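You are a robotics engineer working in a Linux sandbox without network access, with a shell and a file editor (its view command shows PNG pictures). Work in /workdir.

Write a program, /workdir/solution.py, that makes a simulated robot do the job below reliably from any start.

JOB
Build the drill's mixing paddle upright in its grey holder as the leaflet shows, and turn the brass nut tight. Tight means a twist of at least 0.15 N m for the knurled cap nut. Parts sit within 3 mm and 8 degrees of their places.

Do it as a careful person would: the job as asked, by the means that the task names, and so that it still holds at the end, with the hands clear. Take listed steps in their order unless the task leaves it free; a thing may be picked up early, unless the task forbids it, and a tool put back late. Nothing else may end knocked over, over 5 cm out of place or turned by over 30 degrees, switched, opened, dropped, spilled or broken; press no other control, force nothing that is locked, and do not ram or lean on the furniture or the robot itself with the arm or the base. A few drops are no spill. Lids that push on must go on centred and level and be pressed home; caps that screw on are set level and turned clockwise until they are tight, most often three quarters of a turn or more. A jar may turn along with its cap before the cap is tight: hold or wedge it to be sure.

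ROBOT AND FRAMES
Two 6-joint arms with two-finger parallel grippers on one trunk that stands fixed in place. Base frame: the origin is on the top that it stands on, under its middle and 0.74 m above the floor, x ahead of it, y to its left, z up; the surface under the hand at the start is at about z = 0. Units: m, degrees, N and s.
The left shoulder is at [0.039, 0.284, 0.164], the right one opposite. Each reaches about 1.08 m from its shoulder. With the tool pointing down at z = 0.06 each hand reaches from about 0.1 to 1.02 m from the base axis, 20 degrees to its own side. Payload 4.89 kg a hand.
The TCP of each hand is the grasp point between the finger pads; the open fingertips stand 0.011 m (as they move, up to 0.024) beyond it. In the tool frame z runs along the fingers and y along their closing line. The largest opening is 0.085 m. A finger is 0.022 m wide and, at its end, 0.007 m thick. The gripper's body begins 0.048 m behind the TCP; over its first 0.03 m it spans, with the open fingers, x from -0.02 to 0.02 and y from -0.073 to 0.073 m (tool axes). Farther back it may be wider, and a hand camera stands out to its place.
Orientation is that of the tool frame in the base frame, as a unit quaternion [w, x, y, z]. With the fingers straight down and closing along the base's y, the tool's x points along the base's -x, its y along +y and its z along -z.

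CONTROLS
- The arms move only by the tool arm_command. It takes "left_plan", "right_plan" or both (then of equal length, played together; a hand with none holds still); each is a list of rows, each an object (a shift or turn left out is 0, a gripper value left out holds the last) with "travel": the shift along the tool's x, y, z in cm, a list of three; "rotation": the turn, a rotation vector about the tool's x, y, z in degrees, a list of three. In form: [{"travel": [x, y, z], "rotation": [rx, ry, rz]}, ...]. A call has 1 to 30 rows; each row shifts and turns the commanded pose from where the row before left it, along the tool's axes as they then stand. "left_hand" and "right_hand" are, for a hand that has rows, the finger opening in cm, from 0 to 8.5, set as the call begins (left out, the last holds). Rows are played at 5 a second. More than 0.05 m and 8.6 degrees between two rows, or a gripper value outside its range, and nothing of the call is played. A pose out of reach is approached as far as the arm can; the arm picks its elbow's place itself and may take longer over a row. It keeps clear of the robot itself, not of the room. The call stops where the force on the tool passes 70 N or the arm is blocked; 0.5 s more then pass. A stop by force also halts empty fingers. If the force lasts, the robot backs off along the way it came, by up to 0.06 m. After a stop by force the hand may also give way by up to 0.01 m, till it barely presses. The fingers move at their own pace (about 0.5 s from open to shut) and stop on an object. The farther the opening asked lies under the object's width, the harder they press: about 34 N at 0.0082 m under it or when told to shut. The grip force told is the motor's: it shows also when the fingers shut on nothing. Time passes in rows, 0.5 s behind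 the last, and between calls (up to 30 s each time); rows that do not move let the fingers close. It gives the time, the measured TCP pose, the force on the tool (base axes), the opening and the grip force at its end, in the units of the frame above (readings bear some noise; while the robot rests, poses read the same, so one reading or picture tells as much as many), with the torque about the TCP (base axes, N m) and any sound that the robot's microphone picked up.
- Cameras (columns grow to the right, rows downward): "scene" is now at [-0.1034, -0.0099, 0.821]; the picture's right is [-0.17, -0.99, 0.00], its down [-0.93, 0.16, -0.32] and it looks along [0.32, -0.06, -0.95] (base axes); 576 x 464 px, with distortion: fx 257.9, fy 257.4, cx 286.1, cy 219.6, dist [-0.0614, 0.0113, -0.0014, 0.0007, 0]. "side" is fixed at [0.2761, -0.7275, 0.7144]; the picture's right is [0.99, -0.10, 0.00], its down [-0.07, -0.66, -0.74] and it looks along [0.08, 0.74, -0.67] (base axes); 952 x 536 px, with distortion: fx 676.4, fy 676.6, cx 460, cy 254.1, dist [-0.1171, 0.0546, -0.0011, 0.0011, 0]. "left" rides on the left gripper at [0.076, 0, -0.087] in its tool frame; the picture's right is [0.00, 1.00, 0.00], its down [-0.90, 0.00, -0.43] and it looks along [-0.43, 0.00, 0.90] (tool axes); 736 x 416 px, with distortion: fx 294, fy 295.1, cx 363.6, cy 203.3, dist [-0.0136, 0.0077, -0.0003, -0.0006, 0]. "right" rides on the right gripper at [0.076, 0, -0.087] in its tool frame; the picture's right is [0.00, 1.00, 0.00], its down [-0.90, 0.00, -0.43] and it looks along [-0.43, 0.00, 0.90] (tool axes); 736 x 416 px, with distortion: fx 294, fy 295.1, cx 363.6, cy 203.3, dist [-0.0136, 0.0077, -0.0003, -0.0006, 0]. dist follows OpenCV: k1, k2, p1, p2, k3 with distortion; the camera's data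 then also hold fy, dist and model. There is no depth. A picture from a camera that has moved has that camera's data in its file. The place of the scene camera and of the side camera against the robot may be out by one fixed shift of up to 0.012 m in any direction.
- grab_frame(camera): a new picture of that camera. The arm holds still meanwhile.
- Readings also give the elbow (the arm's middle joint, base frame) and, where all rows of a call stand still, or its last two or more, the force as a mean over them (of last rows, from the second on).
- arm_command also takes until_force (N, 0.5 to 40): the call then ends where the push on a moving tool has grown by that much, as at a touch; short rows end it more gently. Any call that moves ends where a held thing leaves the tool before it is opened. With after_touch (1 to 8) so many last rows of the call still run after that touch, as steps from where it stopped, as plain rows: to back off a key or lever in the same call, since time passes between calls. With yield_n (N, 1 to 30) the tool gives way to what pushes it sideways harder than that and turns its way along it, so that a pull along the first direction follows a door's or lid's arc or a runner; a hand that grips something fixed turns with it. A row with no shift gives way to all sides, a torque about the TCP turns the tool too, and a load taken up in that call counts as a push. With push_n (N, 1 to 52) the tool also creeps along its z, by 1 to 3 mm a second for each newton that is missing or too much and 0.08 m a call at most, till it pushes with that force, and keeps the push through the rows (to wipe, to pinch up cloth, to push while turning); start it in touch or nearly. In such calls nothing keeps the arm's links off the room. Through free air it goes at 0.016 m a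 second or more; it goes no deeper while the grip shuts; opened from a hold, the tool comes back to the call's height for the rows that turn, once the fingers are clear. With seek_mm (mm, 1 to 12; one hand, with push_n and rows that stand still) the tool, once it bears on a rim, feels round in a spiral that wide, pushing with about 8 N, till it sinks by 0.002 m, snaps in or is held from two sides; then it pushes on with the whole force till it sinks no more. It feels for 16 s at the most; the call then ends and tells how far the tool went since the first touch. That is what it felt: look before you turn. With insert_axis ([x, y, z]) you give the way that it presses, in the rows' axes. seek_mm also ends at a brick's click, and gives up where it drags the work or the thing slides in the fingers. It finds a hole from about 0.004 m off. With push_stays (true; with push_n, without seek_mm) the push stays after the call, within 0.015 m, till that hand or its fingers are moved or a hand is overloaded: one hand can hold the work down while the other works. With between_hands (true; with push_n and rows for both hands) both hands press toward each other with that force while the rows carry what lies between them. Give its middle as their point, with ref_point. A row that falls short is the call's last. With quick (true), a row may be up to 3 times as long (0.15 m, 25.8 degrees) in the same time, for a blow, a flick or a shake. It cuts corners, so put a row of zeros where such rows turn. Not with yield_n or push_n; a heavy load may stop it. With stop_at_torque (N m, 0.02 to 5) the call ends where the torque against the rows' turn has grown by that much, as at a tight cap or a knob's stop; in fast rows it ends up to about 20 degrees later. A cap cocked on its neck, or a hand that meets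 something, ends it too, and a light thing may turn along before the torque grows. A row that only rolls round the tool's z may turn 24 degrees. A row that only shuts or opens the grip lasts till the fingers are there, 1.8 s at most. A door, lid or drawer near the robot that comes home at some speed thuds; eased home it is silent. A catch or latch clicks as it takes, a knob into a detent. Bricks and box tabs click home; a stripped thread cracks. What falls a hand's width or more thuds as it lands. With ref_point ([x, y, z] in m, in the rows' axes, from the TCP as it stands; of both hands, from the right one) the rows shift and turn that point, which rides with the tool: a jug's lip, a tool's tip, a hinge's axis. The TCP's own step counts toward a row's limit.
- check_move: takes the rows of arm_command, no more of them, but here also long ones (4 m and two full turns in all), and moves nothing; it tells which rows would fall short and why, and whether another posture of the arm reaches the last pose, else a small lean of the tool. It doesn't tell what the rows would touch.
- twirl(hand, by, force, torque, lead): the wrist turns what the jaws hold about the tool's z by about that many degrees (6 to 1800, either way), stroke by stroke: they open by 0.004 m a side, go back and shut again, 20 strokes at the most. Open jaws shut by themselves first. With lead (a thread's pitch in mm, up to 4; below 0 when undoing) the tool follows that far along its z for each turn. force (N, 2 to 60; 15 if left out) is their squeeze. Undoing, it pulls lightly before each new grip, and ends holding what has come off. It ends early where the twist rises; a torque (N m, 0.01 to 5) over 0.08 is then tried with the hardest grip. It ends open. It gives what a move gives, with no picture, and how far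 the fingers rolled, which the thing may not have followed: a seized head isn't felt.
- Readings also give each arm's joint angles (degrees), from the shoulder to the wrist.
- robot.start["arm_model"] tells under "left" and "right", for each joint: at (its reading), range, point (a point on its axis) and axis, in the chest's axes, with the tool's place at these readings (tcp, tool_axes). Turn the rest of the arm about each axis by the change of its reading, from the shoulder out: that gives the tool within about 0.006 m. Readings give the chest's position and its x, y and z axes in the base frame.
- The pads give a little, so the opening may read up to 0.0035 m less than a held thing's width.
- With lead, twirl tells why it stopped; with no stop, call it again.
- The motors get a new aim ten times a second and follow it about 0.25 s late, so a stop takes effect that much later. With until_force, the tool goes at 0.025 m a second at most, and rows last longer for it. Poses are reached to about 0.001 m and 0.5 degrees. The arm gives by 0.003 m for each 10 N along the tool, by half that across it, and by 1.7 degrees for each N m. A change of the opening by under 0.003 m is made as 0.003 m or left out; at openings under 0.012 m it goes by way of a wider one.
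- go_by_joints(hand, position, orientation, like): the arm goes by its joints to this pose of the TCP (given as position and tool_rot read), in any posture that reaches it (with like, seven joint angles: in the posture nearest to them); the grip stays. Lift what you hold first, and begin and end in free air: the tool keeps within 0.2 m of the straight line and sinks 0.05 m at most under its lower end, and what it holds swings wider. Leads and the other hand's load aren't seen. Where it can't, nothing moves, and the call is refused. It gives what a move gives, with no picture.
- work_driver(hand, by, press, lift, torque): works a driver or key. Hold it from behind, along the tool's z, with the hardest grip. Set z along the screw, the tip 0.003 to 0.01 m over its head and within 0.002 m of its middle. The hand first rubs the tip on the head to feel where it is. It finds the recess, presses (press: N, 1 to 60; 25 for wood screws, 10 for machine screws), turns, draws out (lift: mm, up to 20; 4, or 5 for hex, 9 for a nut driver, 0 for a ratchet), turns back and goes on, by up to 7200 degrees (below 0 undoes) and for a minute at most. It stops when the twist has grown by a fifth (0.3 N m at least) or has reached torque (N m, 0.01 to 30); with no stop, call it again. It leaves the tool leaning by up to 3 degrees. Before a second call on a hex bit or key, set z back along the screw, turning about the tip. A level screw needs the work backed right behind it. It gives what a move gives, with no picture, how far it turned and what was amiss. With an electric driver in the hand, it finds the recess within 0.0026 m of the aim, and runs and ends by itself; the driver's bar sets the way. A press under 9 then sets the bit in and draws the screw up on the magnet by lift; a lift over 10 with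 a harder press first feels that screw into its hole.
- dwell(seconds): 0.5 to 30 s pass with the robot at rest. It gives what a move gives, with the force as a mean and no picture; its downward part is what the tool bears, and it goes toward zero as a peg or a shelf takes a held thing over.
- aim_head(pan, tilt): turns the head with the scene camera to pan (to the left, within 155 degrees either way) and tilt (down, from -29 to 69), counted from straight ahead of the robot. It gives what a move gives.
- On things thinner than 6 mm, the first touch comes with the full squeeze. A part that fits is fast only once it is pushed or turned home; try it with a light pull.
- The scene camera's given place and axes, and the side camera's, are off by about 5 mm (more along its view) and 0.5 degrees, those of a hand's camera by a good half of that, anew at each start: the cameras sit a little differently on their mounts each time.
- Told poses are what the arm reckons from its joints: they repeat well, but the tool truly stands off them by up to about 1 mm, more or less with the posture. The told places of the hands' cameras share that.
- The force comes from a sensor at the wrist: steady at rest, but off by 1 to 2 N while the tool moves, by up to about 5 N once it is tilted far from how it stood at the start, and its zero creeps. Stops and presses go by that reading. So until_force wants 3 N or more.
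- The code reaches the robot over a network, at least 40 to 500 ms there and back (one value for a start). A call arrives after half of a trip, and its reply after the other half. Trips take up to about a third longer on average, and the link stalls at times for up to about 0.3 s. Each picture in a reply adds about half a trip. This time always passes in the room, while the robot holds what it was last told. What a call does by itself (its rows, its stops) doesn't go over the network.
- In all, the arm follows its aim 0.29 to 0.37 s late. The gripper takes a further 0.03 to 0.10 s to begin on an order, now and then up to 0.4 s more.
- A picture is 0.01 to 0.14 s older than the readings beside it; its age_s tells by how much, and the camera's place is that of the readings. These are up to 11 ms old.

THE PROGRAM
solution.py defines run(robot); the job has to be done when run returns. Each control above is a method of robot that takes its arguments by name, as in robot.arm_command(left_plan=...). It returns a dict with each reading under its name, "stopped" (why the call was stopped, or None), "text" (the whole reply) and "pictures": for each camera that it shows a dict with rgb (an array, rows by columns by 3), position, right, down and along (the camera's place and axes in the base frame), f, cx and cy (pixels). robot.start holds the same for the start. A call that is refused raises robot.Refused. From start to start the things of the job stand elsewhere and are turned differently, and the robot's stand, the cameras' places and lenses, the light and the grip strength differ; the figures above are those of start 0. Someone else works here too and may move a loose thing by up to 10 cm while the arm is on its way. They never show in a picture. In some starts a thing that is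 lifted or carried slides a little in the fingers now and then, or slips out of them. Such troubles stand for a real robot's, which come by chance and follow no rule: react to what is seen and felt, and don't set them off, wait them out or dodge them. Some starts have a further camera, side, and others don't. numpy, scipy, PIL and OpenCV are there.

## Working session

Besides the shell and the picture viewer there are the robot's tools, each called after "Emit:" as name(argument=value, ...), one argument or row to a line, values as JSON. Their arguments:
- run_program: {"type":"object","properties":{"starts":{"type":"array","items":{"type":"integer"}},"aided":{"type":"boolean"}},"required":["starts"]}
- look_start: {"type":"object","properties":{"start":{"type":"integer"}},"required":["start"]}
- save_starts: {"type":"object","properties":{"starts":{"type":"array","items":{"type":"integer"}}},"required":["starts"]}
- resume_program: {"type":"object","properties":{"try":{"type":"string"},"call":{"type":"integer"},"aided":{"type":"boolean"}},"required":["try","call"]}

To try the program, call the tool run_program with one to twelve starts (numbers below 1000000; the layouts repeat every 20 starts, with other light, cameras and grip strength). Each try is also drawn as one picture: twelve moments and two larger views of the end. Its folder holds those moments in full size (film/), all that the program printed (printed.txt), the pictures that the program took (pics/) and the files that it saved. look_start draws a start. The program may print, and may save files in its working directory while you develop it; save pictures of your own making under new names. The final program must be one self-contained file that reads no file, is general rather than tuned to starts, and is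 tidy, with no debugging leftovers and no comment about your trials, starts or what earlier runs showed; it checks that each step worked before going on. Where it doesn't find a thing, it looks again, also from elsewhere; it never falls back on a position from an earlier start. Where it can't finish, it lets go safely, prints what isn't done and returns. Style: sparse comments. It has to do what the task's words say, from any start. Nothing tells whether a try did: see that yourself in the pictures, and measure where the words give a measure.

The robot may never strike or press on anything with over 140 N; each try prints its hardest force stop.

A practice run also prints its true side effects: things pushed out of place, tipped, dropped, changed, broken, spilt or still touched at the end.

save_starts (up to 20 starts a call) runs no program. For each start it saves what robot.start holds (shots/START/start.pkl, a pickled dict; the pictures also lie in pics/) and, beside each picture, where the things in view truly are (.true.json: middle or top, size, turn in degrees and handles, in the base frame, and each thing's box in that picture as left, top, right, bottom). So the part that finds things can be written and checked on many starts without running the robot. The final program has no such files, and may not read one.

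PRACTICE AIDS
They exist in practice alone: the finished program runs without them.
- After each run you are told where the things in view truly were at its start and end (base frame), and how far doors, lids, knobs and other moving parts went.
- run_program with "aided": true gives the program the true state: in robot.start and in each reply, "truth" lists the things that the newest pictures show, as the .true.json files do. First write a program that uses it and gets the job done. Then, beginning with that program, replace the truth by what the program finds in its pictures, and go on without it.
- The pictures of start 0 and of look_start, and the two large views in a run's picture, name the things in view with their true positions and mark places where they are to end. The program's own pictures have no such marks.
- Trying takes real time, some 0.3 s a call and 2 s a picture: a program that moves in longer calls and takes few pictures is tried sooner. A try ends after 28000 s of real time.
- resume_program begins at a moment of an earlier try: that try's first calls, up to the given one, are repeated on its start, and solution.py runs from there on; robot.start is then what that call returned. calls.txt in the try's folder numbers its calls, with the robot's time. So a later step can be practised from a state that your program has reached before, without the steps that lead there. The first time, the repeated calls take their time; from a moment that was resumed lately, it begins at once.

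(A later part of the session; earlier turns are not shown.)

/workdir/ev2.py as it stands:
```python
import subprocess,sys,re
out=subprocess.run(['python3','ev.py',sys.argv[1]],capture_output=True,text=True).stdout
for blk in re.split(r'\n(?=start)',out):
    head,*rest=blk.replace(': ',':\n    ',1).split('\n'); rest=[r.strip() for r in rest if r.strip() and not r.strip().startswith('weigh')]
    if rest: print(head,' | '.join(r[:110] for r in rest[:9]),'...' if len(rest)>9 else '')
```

```bash
kill -- -$(cat /tmp/bash_jobs.1000/82b62c4c37f7/pid); cd /workdir; tail -5 /tmp/bash_jobs.1000/82b62c4c37f7/stdout; python3 ev2.py 041 | cut -c1-400
```

```text
82  steep short spacer
84 [move cap nut 8 [104.7  -77.39]] 
85  steep cap nut
91  steep cap nut
92  steep short spacer
start300: track turbine lost | search turbine  True c [111.7 146.6  20. ] yaw 6.6 tilt 0.0 | | track turbine lost | search turbine  True c [146.3 130.3  20. ] yaw 19.8 tilt 0.0 | | slid turbine 0.64 [-0.7  0.1 -1.1] [ 0.  -0.  -5.5] 
start301: seek short spacer #150 | cap nut: it has to be stood up and taken from above 
start302: slid turbine 0.65 [-0.2 -0.2 -0.6] [-0.  -0.   8.4] 
start303: short spacer: the fingers missed the short spacer | track short spacer lost | search short spacer  True c [112.1   0.2  18. ] yaw -0.0 tilt 0.0 | 
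start304: slid shaft 0.56 [-1.4 -0.3 29.9] [0.4 0.7 0. ] 
start306: slid shaft 0.58 [-1.3 -0.2 20.1] [ 0.1  0.3 -0. ] | track turbine lost | search turbine  False  | | search turbine fallen True c [ 59.1 154.   19. ] yaw 20.7 tilt 13.0 | | propeller: the fingers missed the propeller | track propeller lost | search propeller  True c [130.1 125.2  20. ] yaw 26.2 tilt 0.0 | | cap nut: the holder was not where it had been | cap nut: the holder was not where 
start311: slid splash guard 0.61 [ 0.8 -0.1  3.5] [0. 0. 0.] 
```

Emit:
run_program(
  starts=[306,312,313,314,315,316,317,318,319,325,326,323],
)

```text
start 306: the program ran to its end; ended at 617 s after 312 calls; force stops 0; side effects: none; picture: runs/042_start306/film.png
truly, at the start (base frame, m): paddle holder middle [0.158, -0.178, 0.019], turned -132.0 degrees; paddle shaft middle [0.225, -0.03, 0.114], turned -90.0 degrees; splash guard middle [0.253, 0.221, 0.018], turned 59.0 degrees; long spacer middle [0.256, 0.019, 0.031], turned 38.0 degrees; six-blade turbine middle [0.058, 0.154, 0.018], turned -159.0 degrees; short spacer middle [0.167, -0.021, 0.018], turned 113.0 degrees; three-blade propeller middle [0.19, 0.061, 0.02], turned -108.0 degrees; knurled cap nut middle [0.113, -0.079, 0.009], turned -130.0 degrees; paddle leaflet middle [0.442, 0.044, 0.133], turned -90.0 degrees
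truly, at the end (base frame, m): paddle holder middle [0.158, -0.178, 0.019], turned -132.0 degrees; paddle shaft middle [0.158, -0.178, 0.111], turned -71.0 degrees; splash guard middle [0.158, -0.178, 0.084], turned 62.0 degrees; long spacer middle [0.158, -0.178, 0.118], turned 26.0 degrees; six-blade turbine middle [0.158, -0.178, 0.152], turned -132.0 degrees; short spacer middle [0.158, -0.178, 0.174], turned 171.0 degrees; three-blade propeller middle [0.156, -0.18, 0.196], turned -131.0 degrees; knurled cap nut middle [0.158, -0.178, 0.218], turned -161.0 degrees; paddle parts board middle [0.17, 0.075, 0.02], turned -90.0 degrees; paddle leaflet middle [0.442, 0.044, 0.133], turned -90.0 degrees
The paddle is built and its nut is tight.

start 312: the program ran to its end; ended at 483 s after 244 calls; force stops 0; side effects: none; picture: runs/042_start312/film.png
truly, at the start (base frame, m): paddle holder middle [0.208, -0.154, 0.019], turned -117.0 degrees; paddle shaft middle [0.225, -0.03, 0.114], turned -90.0 degrees; splash guard middle [0.236, 0.173, 0.019], turned -120.0 degrees; long spacer middle [0.223, 0.018, 0.031], turned 85.0 degrees; six-blade turbine middle [0.098, 0.198, 0.02], turned 93.0 degrees; short spacer middle [0.123, -0.148, 0.01], turned -6.0 degrees; three-blade propeller middle [0.105, 0.077, 0.02], turned -70.0 degrees; knurled cap nut middle [0.103, 0.019, 0.017], turned 26.0 degrees; paddle leaflet middle [0.455, 0.053, 0.133], turned -79.0 degrees
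truly, at the end (base frame, m): paddle holder middle [0.208, -0.154, 0.019], turned -117.0 degrees; paddle shaft middle [0.208, -0.154, 0.111], turned -115.0 degrees; splash guard middle [0.208, -0.154, 0.084], turned -115.0 degrees; long spacer middle [0.208, -0.154, 0.118], turned 35.0 degrees; six-blade turbine middle [0.208, -0.154, 0.152], turned 63.0 degrees; short spacer middle [0.208, -0.154, 0.174], turned 68.0 degrees; three-blade propeller middle [0.206, -0.157, 0.196], turned -116.0 degrees; knurled cap nut middle [0.208, -0.154, 0.218], turned 31.0 degrees; paddle leaflet middle [0.455, 0.053, 0.133], turned -79.0 degrees; paddle parts board middle [0.17, 0.075, 0.02], turned -90.0 degrees
The paddle is built and its nut is tight.

start 313: the program ran to its end; ended at 508 s after 288 calls; force stops 0; side effects: none; picture: runs/042_start313/film.png
truly, at the start (base frame, m): paddle holder middle [0.161, -0.178, 0.019], turned -9.0 degrees; paddle shaft middle [0.225, -0.03, 0.114], turned -90.0 degrees; splash guard middle [0.165, 0.178, 0.019], turned -90.0 degrees; long spacer middle [0.243, 0.012, 0.031], turned 133.0 degrees; six-blade turbine middle [0.054, 0.257, 0.012], turned -166.0 degrees; short spacer middle [0.165, 0.045, 0.018], turned -90.0 degrees; three-blade propeller middle [0.105, 0.077, 0.02], turned -70.0 degrees; knurled cap nut middle [0.155, -0.024, 0.017], turned -81.0 degrees; paddle leaflet middle [0.41, 0.053, 0.133], turned -88.0 degrees
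truly, at the end (base frame, m): paddle holder middle [0.161, -0.178, 0.019], turned -9.0 degrees; paddle shaft middle [0.161, -0.178, 0.111], turned -68.0 degrees; splash guard middle [0.161, -0.177, 0.084], turned -95.0 degrees; long spacer middle [0.162, -0.178, 0.118], turned 108.0 degrees; six-blade turbine middle [0.161, -0.178, 0.152], turned -129.0 degrees; short spacer middle [0.161, -0.178, 0.174], turned -98.0 degrees; three-blade propeller middle [0.159, -0.181, 0.196], turned -128.0 degrees; knurled cap nut middle [0.161, -0.178, 0.218], turned -102.0 degrees; paddle leaflet middle [0.41, 0.053, 0.133], turned -88.0 degrees; paddle parts board middle [0.17, 0.076, 0.02], turned -90.0 degrees
cap nut: the right arm was held up: stopped in row 5 (right hand): the held thing left the tool; the commanded pose is now the measured one
The paddle is built and its nut is tight.

start 314: the program ran to its end; ended at 542 s after 245 calls; force stops 0; side effects: none; picture: runs/042_start314/film.png
truly, at the start (base frame, m): paddle holder middle [0.224, -0.19, 0.019], turned -28.0 degrees; paddle shaft middle [0.225, -0.03, 0.114], turned -90.0 degrees; splash guard middle [0.24, 0.139, 0.019], turned 20.0 degrees; long spacer middle [0.264, 0.017, 0.031], turned -162.0 degrees; six-blade turbine middle [0.074, 0.169, 0.02], turned -78.0 degrees; short spacer middle [0.158, -0.005, 0.018], turned -166.0 degrees; three-blade propeller middle [0.095, 0.077, 0.02], turned -94.0 degrees; knurled cap nut middle [0.151, -0.058, 0.017], turned -118.0 degrees; paddle leaflet middle [0.459, 0.029, 0.133], turned -94.0 degrees
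truly, at the end (base frame, m): paddle holder middle [0.224, -0.19, 0.019], turned -28.0 degrees; paddle shaft middle [0.224, -0.19, 0.111], turned -88.0 degrees; splash guard middle [0.224, -0.19, 0.084], turned 23.0 degrees; long spacer middle [0.224, -0.19, 0.118], turned -169.0 degrees; six-blade turbine middle [0.224, -0.19, 0.152], turned -88.0 degrees; short spacer middle [0.223, -0.19, 0.174], turned -178.0 degrees; three-blade propeller middle [0.221, -0.192, 0.196], turned -148.0 degrees; knurled cap nut middle [0.224, -0.19, 0.218], turned -113.0 degrees; paddle leaflet middle [0.459, 0.029, 0.133], turned -94.0 degrees; paddle parts board middle [0.17, 0.075, 0.02], turned -90.0 degrees
The paddle is built and its nut is tight.

start 315: the program ran to its end; ended at 485 s after 244 calls; force stops 0; side effects: none; picture: runs/042_start315/film.png
truly, at the start (base frame, m): paddle holder middle [0.224, -0.261, 0.019], turned 167.0 degrees; paddle shaft middle [0.225, -0.08, 0.114], turned -90.0 degrees; splash guard middle [0.26, 0.154, 0.019], turned -91.0 degrees; long spacer middle [0.314, -0.036, 0.023], turned 92.0 degrees; six-blade turbine middle [0.122, 0.215, 0.012], turned -131.0 degrees; short spacer middle [0.167, -0.025, 0.018], turned -149.0 degrees; three-blade propeller middle [0.104, 0.013, 0.02], turned -176.0 degrees; knurled cap nut middle [0.086, -0.175, 0.009], turned 126.0 degrees; paddle leaflet middle [0.458, -0.026, 0.133], turned -85.0 degrees
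truly, at the end (base frame, m): paddle holder middle [0.224, -0.261, 0.019], turned 167.0 degrees; paddle shaft middle [0.224, -0.261, 0.111], turned -72.0 degrees; splash guard middle [0.224, -0.261, 0.084], turned -91.0 degrees; long spacer middle [0.224, -0.261, 0.118], turned 92.0 degrees; six-blade turbine middle [0.224, -0.261, 0.152], turned -133.0 degrees; short spacer middle [0.224, -0.261, 0.174], turned 168.0 degrees; three-blade propeller middle [0.226, -0.258, 0.196], turned 48.0 degrees; knurled cap nut middle [0.224, -0.261, 0.218], turned 63.0 degrees; paddle leaflet middle [0.458, -0.026, 0.133], turned -85.0 degrees; paddle parts board middle [0.17, 0.025, 0.02], turned -90.0 degrees
The paddle is built and its nut is tight.

start 316: the program ran to its end; ended at 489 s after 246 calls; force stops 0; side effects: none; picture: runs/042_start316/film.png
truly, at the start (base frame, m): paddle holder middle [0.167, -0.164, 0.019], turned 10.0 degrees; paddle shaft middle [0.225, -0.03, 0.114], turned -90.0 degrees; splash guard middle [0.221, 0.223, 0.018], turned -107.0 degrees; long spacer middle [0.23, 0.045, 0.031], turned -90.0 degrees; six-blade turbine middle [0.09, 0.224, 0.018], turned -50.0 degrees; short spacer middle [0.08, -0.136, 0.01], turned -82.0 degrees; three-blade propeller middle [0.105, 0.077, 0.02], turned -70.0 degrees; knurled cap nut middle [0.149, -0.031, 0.017], turned -69.0 degrees; paddle leaflet middle [0.411, 0.091, 0.133], turned -89.0 degrees
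truly, at the end (base frame, m): paddle holder middle [0.167, -0.164, 0.019], turned 10.0 degrees; paddle shaft middle [0.168, -0.163, 0.111], turned -109.0 degrees; splash guard middle [0.168, -0.163, 0.084], turned -100.0 degrees; long spacer middle [0.168, -0.163, 0.118], turned -97.0 degrees; six-blade turbine middle [0.168, -0.164, 0.152], turned -50.0 degrees; short spacer middle [0.168, -0.164, 0.174], turned -10.0 degrees; three-blade propeller middle [0.166, -0.167, 0.196], turned -110.0 degrees; knurled cap nut middle [0.167, -0.163, 0.218], turned -56.0 degrees; paddle parts board middle [0.17, 0.075, 0.02], turned -90.0 degrees; paddle leaflet middle [0.411, 0.091, 0.133], turned -89.0 degrees
The paddle is built and its nut is tight.

start 317: the program ran to its end; ended at 479 s after 277 calls; force stops 0; side effects: none; picture: runs/042_start317/film.png
truly, at the start (base frame, m): paddle holder middle [0.214, -0.171, 0.019], turned 58.0 degrees; paddle shaft middle [0.225, -0.03, 0.114], turned -90.0 degrees; splash guard middle [0.247, 0.236, 0.017], turned -5.0 degrees; long spacer middle [0.299, 0.015, 0.023], turned -169.0 degrees; six-blade turbine middle [0.067, 0.26, 0.012], turned -56.0 degrees; short spacer middle [0.165, 0.045, 0.018], turned -90.0 degrees; three-blade propeller middle [0.105, 0.077, 0.02], turned -70.0 degrees; knurled cap nut middle [0.152, -0.026, 0.017], turned -63.0 degrees; paddle leaflet middle [0.432, 0.029, 0.133], turned -87.0 degrees
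truly, at the end (base frame, m): paddle holder middle [0.214, -0.171, 0.019], turned 58.0 degrees; paddle shaft middle [0.214, -0.171, 0.111], turned -121.0 degrees; splash guard middle [0.214, -0.171, 0.084], turned -8.0 degrees; long spacer middle [0.214, -0.171, 0.118], turned -177.0 degrees; six-blade turbine middle [0.214, -0.171, 0.152], turned -63.0 degrees; short spacer middle [0.214, -0.171, 0.174], turned -92.0 degrees; three-blade propeller middle [0.216, -0.174, 0.196], turned -62.0 degrees; knurled cap nut middle [0.214, -0.171, 0.218], turned -64.0 degrees; paddle leaflet middle [0.432, 0.029, 0.133], turned -87.0 degrees; paddle parts board middle [0.17, 0.075, 0.02], turned -90.0 degrees
The paddle is built and its nut is tight.

start 318: the program ran to its end; ended at 554 s after 240 calls; force stops 0; side effects: none; picture: runs/042_start318/film.png
truly, at the start (base frame, m): paddle holder middle [0.215, -0.172, 0.019], turned -12.0 degrees; paddle shaft middle [0.225, -0.03, 0.114], turned -90.0 degrees; splash guard middle [0.226, 0.217, 0.019], turned -156.0 degrees; long spacer middle [0.242, 0.007, 0.031], turned -171.0 degrees; six-blade turbine middle [0.078, 0.178, 0.02], turned -23.0 degrees; short spacer middle [0.071, -0.137, 0.01], turned -81.0 degrees; three-blade propeller middle [0.105, 0.077, 0.02], turned -70.0 degrees; knurled cap nut middle [0.176, -0.002, 0.017], turned 29.0 degrees; paddle leaflet middle [0.452, 0.04, 0.133], turned -78.0 degrees
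truly, at the end (base frame, m): paddle holder middle [0.215, -0.172, 0.019], turned -12.0 degrees; paddle shaft middle [0.215, -0.172, 0.111], turned -71.0 degrees; splash guard middle [0.215, -0.172, 0.084], turned -151.0 degrees; long spacer middle [0.215, -0.172, 0.118], turned -177.0 degrees; six-blade turbine middle [0.215, -0.172, 0.152], turned -11.0 degrees; short spacer middle [0.215, -0.172, 0.174], turned -90.0 degrees; three-blade propeller middle [0.219, -0.173, 0.196], turned -11.0 degrees; knurled cap nut middle [0.215, -0.172, 0.218], turned -56.0 degrees; paddle leaflet middle [0.452, 0.04, 0.133], turned -78.0 degrees; paddle parts board middle [0.17, 0.075, 0.02], turned -90.0 degrees
The paddle is built and its nut is tight.

start 319: the program ran to its end; ended at 527 s after 263 calls; force stops 0; side effects: none; picture: runs/042_start319/film.png
truly, at the start (base frame, m): paddle holder middle [0.175, -0.217, 0.019], turned 153.0 degrees; paddle shaft middle [0.225, -0.03, 0.114], turned -90.0 degrees; splash guard middle [0.241, 0.233, 0.017], turned -118.0 degrees; long spacer middle [0.23, 0.045, 0.031], turned -90.0 degrees; six-blade turbine middle [0.213, 0.108, 0.02], turned -102.0 degrees; short spacer middle [0.107, 0.018, 0.018], turned 142.0 degrees; three-blade propeller middle [0.111, 0.075, 0.02], turned -103.0 degrees; knurled cap nut middle [0.089, -0.055, 0.017], turned -44.0 degrees; paddle leaflet middle [0.449, 0.036, 0.133], turned -94.0 degrees
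truly, at the end (base frame, m): paddle holder middle [0.175, -0.217, 0.019], turned 153.0 degrees; paddle shaft middle [0.175, -0.217, 0.111], turned -86.0 degrees; splash guard middle [0.175, -0.216, 0.084], turned -114.0 degrees; long spacer middle [0.175, -0.216, 0.118], turned -92.0 degrees; six-blade turbine middle [0.175, -0.217, 0.152], turned -86.0 degrees; short spacer middle [0.175, -0.217, 0.174], turned 157.0 degrees; three-blade propeller middle [0.175, -0.22, 0.196], turned -86.0 degrees; knurled cap nut middle [0.175, -0.217, 0.218], turned -22.0 degrees; paddle leaflet middle [0.449, 0.036, 0.133], turned -94.0 degrees; paddle parts board middle [0.17, 0.075, 0.02], turned -90.0 degrees
cap nut: it has to be stood up and taken from above
The paddle is built and its nut is tight.

start 325: the program ran to its end; ended at 504 s after 244 calls; force stops 0; side effects: none; picture: runs/042_start325/film.png
truly, at the start (base frame, m): paddle holder middle [0.145, -0.183, 0.019], turned 19.0 degrees; paddle shaft middle [0.225, -0.03, 0.114], turned -90.0 degrees; splash guard middle [0.254, 0.143, 0.019], turned 93.0 degrees; long spacer middle [0.248, 0.02, 0.031], turned -54.0 degrees; six-blade turbine middle [0.066, 0.27, 0.012], turned 133.0 degrees; short spacer middle [0.111, -0.102, 0.01], turned 163.0 degrees; three-blade propeller middle [0.131, 0.07, 0.02], turned 100.0 degrees; knurled cap nut middle [0.093, 0.017, 0.017], turned -18.0 degrees; paddle leaflet middle [0.459, 0.066, 0.133], turned -97.0 degrees
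truly, at the end (base frame, m): paddle holder middle [0.145, -0.183, 0.019], turned 19.0 degrees; paddle shaft middle [0.145, -0.183, 0.111], turned -100.0 degrees; splash guard middle [0.146, -0.182, 0.084], turned 99.0 degrees; long spacer middle [0.145, -0.182, 0.118], turned -74.0 degrees; six-blade turbine middle [0.145, -0.182, 0.152], turned 139.0 degrees; short spacer middle [0.145, -0.182, 0.174], turned 138.0 degrees; three-blade propeller middle [0.143, -0.18, 0.196], turned 140.0 degrees; knurled cap nut middle [0.145, -0.183, 0.218], turned -147.0 degrees; paddle parts board middle [0.17, 0.075, 0.02], turned -90.0 degrees; paddle leaflet middle [0.459, 0.066, 0.133], turned -97.0 degrees
The paddle is built and its nut is tight.

start 326: the program ran to its end; ended at 535 s after 291 calls; force stops 0; side effects: none; picture: runs/042_start326/film.png
truly, at the start (base frame, m): paddle holder middle [0.158, -0.178, 0.019], turned -132.0 degrees; paddle shaft middle [0.225, -0.03, 0.114], turned -90.0 degrees; splash guard middle [0.253, 0.221, 0.018], turned 59.0 degrees; long spacer middle [0.256, 0.019, 0.031], turned 38.0 degrees; six-blade turbine middle [0.058, 0.154, 0.018], turned -159.0 degrees; short spacer middle [0.167, -0.021, 0.018], turned 113.0 degrees; three-blade propeller middle [0.19, 0.061, 0.02], turned -108.0 degrees; knurled cap nut middle [0.113, -0.079, 0.009], turned -130.0 degrees; paddle leaflet middle [0.442, 0.043, 0.133], turned -90.0 degrees
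truly, at the end (base frame, m): paddle holder middle [0.158, -0.178, 0.019], turned -132.0 degrees; paddle shaft middle [0.158, -0.178, 0.111], turned -72.0 degrees; splash guard middle [0.158, -0.177, 0.084], turned 67.0 degrees; long spacer middle [0.158, -0.177, 0.118], turned 37.0 degrees; six-blade turbine middle [0.158, -0.178, 0.152], turned -132.0 degrees; short spacer middle [0.158, -0.177, 0.174], turned 142.0 degrees; three-blade propeller middle [0.155, -0.18, 0.196], turned -132.0 degrees; knurled cap nut middle [0.158, -0.178, 0.218], turned -162.0 degrees; paddle parts board middle [0.17, 0.075, 0.02], turned -90.0 degrees; paddle leaflet middle [0.442, 0.043, 0.133], turned -90.0 degrees
The paddle is built and its nut is tight.

start 323: the program ran to its end; ended at 475 s after 246 calls; force stops 0; side effects: none; picture: runs/042_start323/film.png
truly, at the start (base frame, m): paddle holder middle [0.195, -0.188, 0.019], turned -91.0 degrees; paddle shaft middle [0.225, -0.03, 0.114], turned -90.0 degrees; splash guard middle [0.249, 0.231, 0.017], turned -178.0 degrees; long spacer middle [0.23, 0.045, 0.031], turned -90.0 degrees; six-blade turbine middle [0.109, 0.276, 0.012], turned -175.0 degrees; short spacer middle [0.162, -0.022, 0.018], turned 179.0 degrees; three-blade propeller middle [0.105, 0.077, 0.02], turned -70.0 degrees; knurled cap nut middle [0.079, -0.106, 0.009], turned 99.0 degrees; paddle leaflet middle [0.458, 0.088, 0.133], turned -97.0 degrees
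truly, at the end (base frame, m): paddle holder middle [0.195, -0.188, 0.019], turned -91.0 degrees; paddle shaft middle [0.194, -0.188, 0.111], turned -90.0 degrees; splash guard middle [0.194, -0.188, 0.084], turned -180.0 degrees; long spacer middle [0.194, -0.188, 0.118], turned -87.0 degrees; six-blade turbine middle [0.194, -0.187, 0.152], turned 149.0 degrees; short spacer middle [0.194, -0.187, 0.174], turned 149.0 degrees; three-blade propeller middle [0.194, -0.191, 0.196], turned -90.0 degrees; knurled cap nut middle [0.194, -0.188, 0.218], turned 155.0 degrees; paddle parts board middle [0.17, 0.075, 0.02], turned -90.0 degrees; paddle leaflet middle [0.458, 0.088, 0.133], turned -97.0 degrees
The paddle is built and its nut is tight.
```

```bash
cd /workdir && ls && cat mk.sh && wc -l src/*.py && cp -r src src_042 && python3 ev2.py 042 | tail -60
```

```text
__pycache__
base_x.py
data.py
dev.py
dr.sh
e1.py
e2.py
e3.py
e4.py
e5.py
e6.py
e7.py
e8.py
e9.py
ed.py
ev.py
ev2.py
ext.pkl
fb.pkl
kin_x.py
mg.py
mk.sh
mont.py
mounts.pkl
pics
runs
shots
solution.py
src
src_017
src_018
src_024
src_035
src_037
start0
steady.pkl
steady_s.pkl
t1.py
t10.py
t11.py
t12.py
t13.py
t14.py
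t15.py
t16.py
t17.py
t18.py
t19.py
t2.py
t20.py
t21.py
t22.py
t23.py
t24.py
t25.py
t26.py
t27.py
t28.py
t29.py
t3.py
t30.py
t31.py
t32.py
t33.py
t34.py
t35.py
t36.new
t36.out
t36.py
t37.py
t38.py
t39.py
t4.py
t40.py
t41.py
t42.py
t43.py
t44.py
t45.py
t46.py
t47.py
t48.py
t49.py
t5.py
t50.py
t51.py
t52.py
t53.py
t54.py
t55.py
t56.py
t57.py
t58.py
t59.py
t6.py
t60.py
t61.py
t62.py
t63.py
t7.py
t8.py
t9.py
v
vt.py
#!/bin/bash
cd /workdir; cat src/a_geom.py src/b_arm.py src/c_fit.py src/d_find.py src/e_job.py "$@" > solution.py; python3 -m py_compile solution.py && wc -l solution.py
  228 src/a_geom.py
  137 src/b_arm.py
  145 src/c_fit.py
  364 src/d_find.py
  531 src/e_job.py
  131 src/t_aided.py
   62 src/t_dev.py
   18 src/t_drop.py
   20 src/t_flip.py
   18 src/t_rain.py
   13 src/t_shaft.py
    5 src/t_six.py
   13 src/t_slide.py
 1685 total
start306: track turbine lost | search turbine  False  | | search turbine fallen True c [ 58.9 153.8  19. ] yaw 20.6 tilt 12.9 | | track turbine lost | search turbine  False  | | search turbine fallen True c [ 58.9 153.7  19. ] yaw 20.5 tilt 12.9 | | slid propeller 0.56 [ 0.  -0.4 -2.6] [ 0.7 -0.7 -5.4] 
start313: slid shaft 0.68 [-1.5 -0.8 21.9] [0.4 0.8 0. ] | slid turbine 0.67 [-0.4 -0.9 -0.5] [-0.  -0.1 12.1] | GRIP cap nut #199 +3s op 26.0->0.0 from [158.8 -23.5  36.4] at [169.  -22.2 246.5] thud | cap nut: the right arm was held up: stopped in row 5 (right hand): the held thing left the tool; the commanded | search cap nut fallen True c [147.8  42.3  17. ] yaw -6.8 tilt 0.0 | | search cap nut fallen True c [148.5  42.8  17. ] yaw -1.7 tilt 0.0 | 
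start314: slid short spacer 0.46 [ 2.9 -0.1 -4.5] [ 0.7 -0.3 -0. ] | seek short spacer #149 
start316: slid shaft 0.58 [ 0.2 -0.1 28.3] [-0.4 -0.6  0. ] 
start318: slid propeller 0.62 [-0.7 -0.1 -0.4] [  0.1  -0.4 -19.7] 
start319: cap nut: it has to be stood up and taken from above 
start325: slid cap nut 0.60 [ 0.7  0.4 -1.3] [-0.   7.1  0. ] 
start326: track turbine lost | search turbine  False  | | search turbine fallen True c [ 57.4 154.6  19.2] yaw 20.7 tilt 12.8 | | slid turbine 0.68 [-0.6  0.  -0.4] [-0.   0.1 10.7] 
```

```bash
cd /workdir && cat src/a_geom.py src/b_arm.py
```

```text
"""Builds the mixing paddle in its holder with the right arm and its hand camera."""
import heapq
from contextlib import suppress
from itertools import chain, islice, product

import cv2
import numpy as np
from scipy.spatial import ConvexHull
from scipy.spatial.transform import Rotation

MM = 0.001
UP = np.array([0.0, 0.0, 1.0])


class Failure(Exception):
    pass


# ---------------------------------------------------------------- poses (4 x 4, m, degrees)

def pose(position=(0, 0, 0), turn=(0, 0, 0)):
    out = np.eye(4)
    out[:3, :3] = cv2.Rodrigues(np.radians(np.array(turn, float)))[0]
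    out[:3, 3] = position
    return out


def shift(x=0.0, y=0.0, z=0.0):
    return pose((x, y, z))


def spin(degrees):
    return pose(turn=(0, 0, degrees))


def pitch(degrees):
    return pose(turn=(0, degrees, 0))


DOWN = pitch(180)
inv = np.linalg.inv
norm = np.linalg.norm


def apply(frame, points):
    return points @ frame[:3, :3].T + frame[:3, 3]


def turn_of(frame):
    return Rotation.from_matrix(frame[:3, :3]).as_rotvec(degrees=True)


def yaw_of(frame):
    return np.degrees(np.arctan2(frame[1, 0] - frame[0, 1], frame[0, 0] + frame[1, 1]))


def tilt_of(frame):
    return np.degrees(np.arccos(np.clip(frame[2, 2], -1, 1)))


def slant_of(tool):
    return tilt_of(tool @ DOWN)


def is_lying(frame):
    return 55 < tilt_of(frame) < 135


def wrap(degrees, period=360):
    return (degrees + period / 2) % period - period / 2


def at_height(frame, z):
    return shift(z=z - frame[2, 3]) @ frame


def differ(one, two, distance, angle):
    change = inv(one) @ two
    return norm(change[:3, 3]) > distance or norm(turn_of(change)) > angle


def upright(frame, z):
    return pose((frame[0, 3], frame[1, 3], z), (0, 0, yaw_of(frame)))


# ---------------------------------------------------------------- shapes (given in mm)

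def ring(radius, z, sides=32):
    angles = (np.arange(sides) + 0.5) * 2 * np.pi / sides
    return np.stack([radius * np.cos(angles), radius * np.sin(angles), np.full(sides, z)], 1)


def hexagon(across_flats, z):
    return ring(across_flats / np.sqrt(3), z, 6)


def cylinder(radius, low, high, sides=32):
    return np.vstack([ring(radius, low, sides), ring(radius, high, sides)])


def box(xs, ys, zs):
    return np.array([(x, y, z) for x in xs for y in ys for z in zs], float)


def planes_of(corners):
    return np.unique(ConvexHull(corners).equations.round(7), axis=0)


def spread(a, b, spacing):
    count = max(1, round(norm(b - a) / spacing))
    return a + (b - a) * ((np.arange(count) + 0.5) / count)[:, None]


class Solids:
    """Convex bodies, each given by its planes."""

    def __init__(self, bodies):
        self.bodies = list(bodies)
        self.planes = np.vstack(self.bodies)
        self.starts = np.cumsum([0] + [len(body) for body in self.bodies[:-1]])

    def placed(self, frame):
        back = inv(frame)
        return [body @ back for body in self.bodies]

    def distance(self, points):
        heights = points @ self.planes[:, :3].T + self.planes[:, 3]
        return np.maximum.reduceat(heights, self.starts, 1).min(1)

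    def tops(self, points):
        """The heights at which plumb lines through the points meet a body, or else the table."""
        rates = self.planes[:, 2] + 1e-12
        cross = -(points[:, :2] @ self.planes[:, :2].T + self.planes[:, 3]) / rates
        top = np.minimum.reduceat(np.where(rates > 0, cross, 1), self.starts, 1)
        bottom = np.maximum.reduceat(np.where(rates < 0, cross, 0), self.starts, 1)
        return np.where(top > bottom, top, 0).max(1).round(4)

    def hide(self, points, eye):
        heights = points @ self.planes[:, :3].T + self.planes[:, 3] + 0.15 * MM
        rates = (eye - points) @ self.planes[:, :3].T + 1e-12
        cross = -heights / rates
        enter = np.maximum.reduceat(np.where(rates < 0, cross, 0), self.starts, 1)
        leave = np.minimum.reduceat(np.where(rates > 0, cross, 1), self.starts, 1)
        return (leave > np.maximum(enter, 0)).any(1)


class Shape:
    """Convex bodies plus the mouths of bores, sampled along every edge that can show in a picture."""

    def __init__(self, bodies, mouths=(), spacing=1.5):
        self.corners = [np.array(body) * MM for body in bodies]
        self.solids = Solids(planes_of(corners) for corners in self.corners)
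        edges = []
        for corners in self.corners:
            hull = ConvexHull(corners)
            for face, others in enumerate(hull.neighbors):
                for k, other in enumerate(others):
                    one, two = hull.equations[[face, other], :3]
                    if face < other and one @ two < 0.9999:
                        edges.append((*corners[np.delete(hull.simplices[face], k)], one, two, one @ two < 0.85))
        for mouth, facing in mouths:
            for a, b in zip(mouth * MM, np.roll(mouth, 1, 0) * MM):
                edges.append((a, b, UP * facing, UP * facing, True))
        rows = [(*point, *(b - a) / norm(b - a), *one, *two, sharp)
                for a, b, one, two, sharp in edges for point in spread(a, b, spacing * MM)]
        self.points, self.tangents, self.one, self.two, sharp = np.split(np.array(rows), [3, 6, 9, 12], 1)
        self.sharp = sharp[:, 0] > 0

    def hulls(self, frame):
        return [apply(frame, corners) for corners in self.corners]

    def edges(self, eye):
        """The edge points and their tangents that an eye, given in the shape's frame, sees."""
        sight = eye - self.points
        one, two = (sight * self.one).sum(1) > 0, (sight * self.two).sum(1) > 0
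        seen = np.flatnonzero((one != two) | (one & self.sharp))
        seen = seen[~self.solids.hide(self.points[seen], eye)]
        return self.points[seen], self.tangents[seen]


def around(body, count):
    return [apply(spin(360 * k / count), body) for k in range(count)]


def bore(outline, size, height):
    return [(outline(size, height), 1), (outline(size, 0), -1)]


class Part:
    """The shape's first body is the hub, gripped over bite from its top; seat is its foot's height when built in."""

    def __init__(self, name, shape, height, hub, bite, seat, period=None):
        self.name, self.shape, self.period = name, shape, period
        self.height, self.hub, self.bite, self.seat = height * MM, hub * MM, bite * MM, seat * MM
        self.radius = norm(np.vstack(shape.corners)[:, :2], axis=1).max()
        self.flip = shift(z=self.height) @ DOWN
        self.envelope = Solids([planes_of(cylinder(self.radius + 3 * MM, -15 * MM, self.height, 16))])

    def middle(self, frame):
        return shift(*apply(frame, UP * self.height / 2))


PROPELLER_BLADE = apply(pose((0, 0, 7), (33, 0, 0)), np.vstack(
    [box((radius,), (-half, half), (-0.9, 0.9)) for radius, half in ((9, 4.8), (19.4, 8.7), (23.1, 3.8))]))
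SHAFT = Part('shaft', Shape([np.vstack([hexagon(10, 0), hexagon(10, 200)]), cylinder(11, 52, 68),
                             cylinder(2.5, 200, 213, 16)], spacing=2.5), 213, 10, 60, 5, 60)
GUARD = Part('splash guard', Shape([cylinder(12, 2.5, 22), cylinder(50, 0, 2.5, 96)], bore(ring, 6.15, 22)),
             22, 24, 16, 73)
LONG_SPACER = Part('long spacer', Shape([cylinder(9, 0, 45)], bore(ring, 6.15, 45)), 45, 18, 22, 95)
TURBINE = Part('turbine', Shape([cylinder(10.5, 0, 24), *around(box((9, 27), (-1.2, 1.2), (0, 13)), 6)],
                                bore(hexagon, 10.5, 24)), 24, 21, 9, 140, 60)
SHORT_SPACER = Part('short spacer', Shape([cylinder(9, 0, 20)], bore(ring, 6.15, 20)), 20, 18, 15, 164)
PROPELLER = Part('propeller', Shape([cylinder(10.5, 0, 24), *around(PROPELLER_BLADE, 3)],
                                    bore(hexagon, 10.5, 24)), 24, 21, 9, 184, 120)
NUT = Part('cap nut', Shape([np.vstack([cylinder(12.75, 0, 12.4), ring(7.7, 18)])], [(ring(4, 0), -1)]),
           18, 26, 15, 209)
PARTS = [SHAFT, GUARD, LONG_SPACER, TURBINE, SHORT_SPACER, PROPELLER, NUT]
SPACERS, BLADED, SMALL = (LONG_SPACER, SHORT_SPACER), (TURBINE, PROPELLER), (SHORT_SPACER, NUT)

HOLDER = Shape([box((-50, 50), (-40, 40), (0, 37))], [(hexagon(10.8, 37), 1)], 2.5)
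PLATE = Shape([box((-100, 100), (-140, 140), (0, 8))], spacing=4)
STAND = Shape([box((35, 75), (-125, -85), (8, 40))])
PEGS = Shape([cylinder(3.5, 8, 20, 16) + (x, -30, 0) for x in (60, -5)])
BOARD = Shape([body / MM for shape in (PLATE, STAND, PEGS) for body in shape.corners], spacing=4)
IN_STAND = pose((0.055, -0.105, 0.008), (0, 0, 90))
LEAFLET = Shape([np.vstack([box((0, 193), (-210, 210), (0,)), box((135,), (-210, 210), (265,))])], spacing=6)
HOLDER_TOP, SHAFT_TOP = 37 * MM, SHAFT.seat + SHAFT.height

# ---------------------------------------------------------------- the robot

RIGHT_BASE, LEFT_BASE = np.array([0.06, -0.42, 0.164]), np.array([0.06, 0.42, 0.164])
ROBOT = Shape([cylinder(48, 0, 90, 16), box((-110, 75), (-27, 27), (88, 112)),
               np.vstack([ring(22, 110, 8), ring(22, 800, 8) - (160, 0, 0)]),
               cylinder(82, 0, 250, 16) + (60, 420, 0), cylinder(82, 0, 250, 16) + (60, -420, 0)], spacing=100)
FINGERTIP, PALM = 23.5 * MM, 46 * MM
MID_HEADING = 50
TRAVEL_Z, CEILING = 0.30, 0.34


def filled(xs, ys, zs, spacing):
    axes = [np.linspace(*ends, 2 + int((ends[1] - ends[0]) / spacing)) for ends in (xs, ys, zs)]
    return box(*axes) * MM


def hand_boxes(opening):
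    """The gripper and its camera in the tool frame, as (x, y, z) ranges in mm."""
    half = opening / 2 / MM
    finger = [((-11.5, 11.5), (half, half + 8), (8, 23.5)), ((-14, 14), (half, half + 18), (-15, 8)),
              ((-20, 20), (half, min(half + 38, 73)), (-40, -15)), ((-20, 20), (0, 73), (-85, -40))]
    other = [(xs, (-ys[1], -ys[0]), zs) for xs, ys, zs in finger]
    return finger + other + [((-62, 100), (-20, 20), (-120, -75)), ((-40, 40), (-42, 42), (-190, -80))]


def hand_points(opening):
    return np.vstack([filled(*ranges, 6 if ranges[2][0] > -20 else 16) for ranges in hand_boxes(opening)])


def right_arm_links(tool):
    """Balls (centres, radii) along the right arm for a tool pose, or None if the posture is awkward."""
    along = tool[:3, 2]
    wrist = tool[:3, 3] - 0.242 * along
    out = wrist - RIGHT_BASE
    if np.hypot(*out[:2]) < 0.2:
        return None
    swing = np.arctan2(out[1], out[0]) - np.arcsin(0.134 / np.hypot(*out[:2]))
    ahead, side = np.array([np.cos(swing), np.sin(swing), 0]), np.array([-np.sin(swing), np.cos(swing), 0])
    back = np.cross(side, along)
    if norm(back) < 0.4:
        return None
    back /= norm(back)
    middle = wrist + 0.1 * back
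    first = middle - 0.127 * side
    reach, rise = (first - RIGHT_BASE) @ ahead, first[2] - RIGHT_BASE[2]
    bend = np.arccos(np.clip((reach ** 2 + rise ** 2 - 0.425 ** 2 - 0.392 ** 2) / (2 * 0.425 * 0.392), -1, 1))
    roll = np.arctan2(-tool[:3, 1] @ back, tool[:3, 0] @ back)
    if not 15 < np.degrees(bend) < 160 or abs(np.degrees(roll)) > 160:
        return None
    lift = np.arctan2(rise, reach) + np.arctan2(0.392 * np.sin(bend), 0.425 + 0.392 * np.cos(bend))
    elbow = RIGHT_BASE + 0.425 * (np.cos(lift) * ahead + np.sin(lift) * UP)
    links = [(wrist + 0.07 * along, wrist - 0.02 * along, 0.05), (wrist, middle + 0.02 * back, 0.05),
             (middle, first, 0.055), (first + 0.055 * (first - elbow), elbow, 0.064)]
    balls = np.array([(*centre, radius) for a, b, radius in links for centre in spread(a, b, 0.02)])
    return balls[:, :3], balls[:, 3]


def between(a, b, step, turn):
    """Poses from a to b; the heading never passes the far side, where the wrist's range ends."""
    def split(frame):
        heading = wrap(yaw_of(frame @ DOWN) - MID_HEADING) + MID_HEADING
        return np.array([*frame[:3, 3], heading, *turn_of(spin(-heading) @ frame @ DOWN)])
    start, change = split(a), split(b) - split(a)
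    count = max(1, int(np.ceil(max(norm(change[:3]) / step, (abs(change[3]) + norm(change[4:])) / turn))))
    states = [start + change * (k + 1) / count for k in range(count)]
    return [shift(*state[:3]) @ spin(state[3]) @ pose(turn=state[4:]) @ DOWN for state in states]


class Arm:
    def __init__(self, robot, side):
        self.robot, self.side, self.reply = robot, side, robot.start
        self.aim, self.aim_known = self.tool, False

    def read(self, name):
        return self.reply[f'{self.side}_{name}']

    @property
    def tool(self):
        w, x, y, z = self.read('tool_rot')
        return pose(self.read('position'), Rotation.from_quat([x, y, z, w]).as_rotvec(degrees=True))

    def rows(self, goals, step, turn):
        frames = [self.aim]
        for goal in goals:
            frames += between(frames[-1], goal, step, turn)
        steps = [inv(a) @ b for a, b in zip(frames, frames[1:])]
        return [{'travel': (s[:3, 3] * 100).tolist(), 'rotation': turn_of(s).tolist()} for s in steps]

    def reaches(self, *goals):
        try:
            reply = self.robot.check_move(**{f'{self.side}_plan': self.rows(goals, 0.3, 60)})
        except self.robot.Refused:
            return False
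        return 'every row is in reach' in reply['text']

    def move(self, *goals, step=0.045, turn=8, opening=None, **options):
        """Goes through the goals; tells whether it ran without a stop."""
        rows = self.rows(goals, step, turn)
        if opening is not None:
            options[f'{self.side}_hand'] = opening * 100
        for first in range(0, len(rows), 30):
            self.reply = self.robot.arm_command(**{f'{self.side}_plan': rows[first:first + 30]}, **options)
            if self.reply['stopped']:
                break
        free = not (self.reply['stopped'] or 'push_n' in options)
        arrived = free and self.aim_known and not differ(goals[-1], self.tool, 1.2 * MM, 0.8)
        self.aim, self.aim_known = goals[-1] if arrived else self.tool, free
        return not self.reply['stopped']

    def go(self, *goals, **options):
        if not self.move(*goals, **options) or differ(goals[-1], self.tool, 8 * MM, 4):
            raise Failure(f'the {self.side} arm was held up: {self.reply["stopped"] or "out of reach"}')

    def settle(self, goal):
        self.go(goal)
        for _ in range(2):
            if differ(goal, self.tool, 0.7 * MM, 0.5):
                self.aim = self.tool
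                self.go(goal)

    def fingers(self, opening):
        self.move(self.aim, self.aim, opening=opening)

    @property
    def laden(self):
        return self.read('opening') > 2 * MM

    def holds(self, part):
        return -3.5 * MM < self.read('opening') - part.hub < 2.5 * MM

    def weigh(self):
        return -self.robot.dwell(seconds=1.0)[f'{self.side}_wrist_force'][2]

    def twirl(self, **options):
        self.reply = self.robot.twirl(hand=self.side, **options)
        self.aim, self.aim_known = self.tool, False
        return self.reply['text']
```

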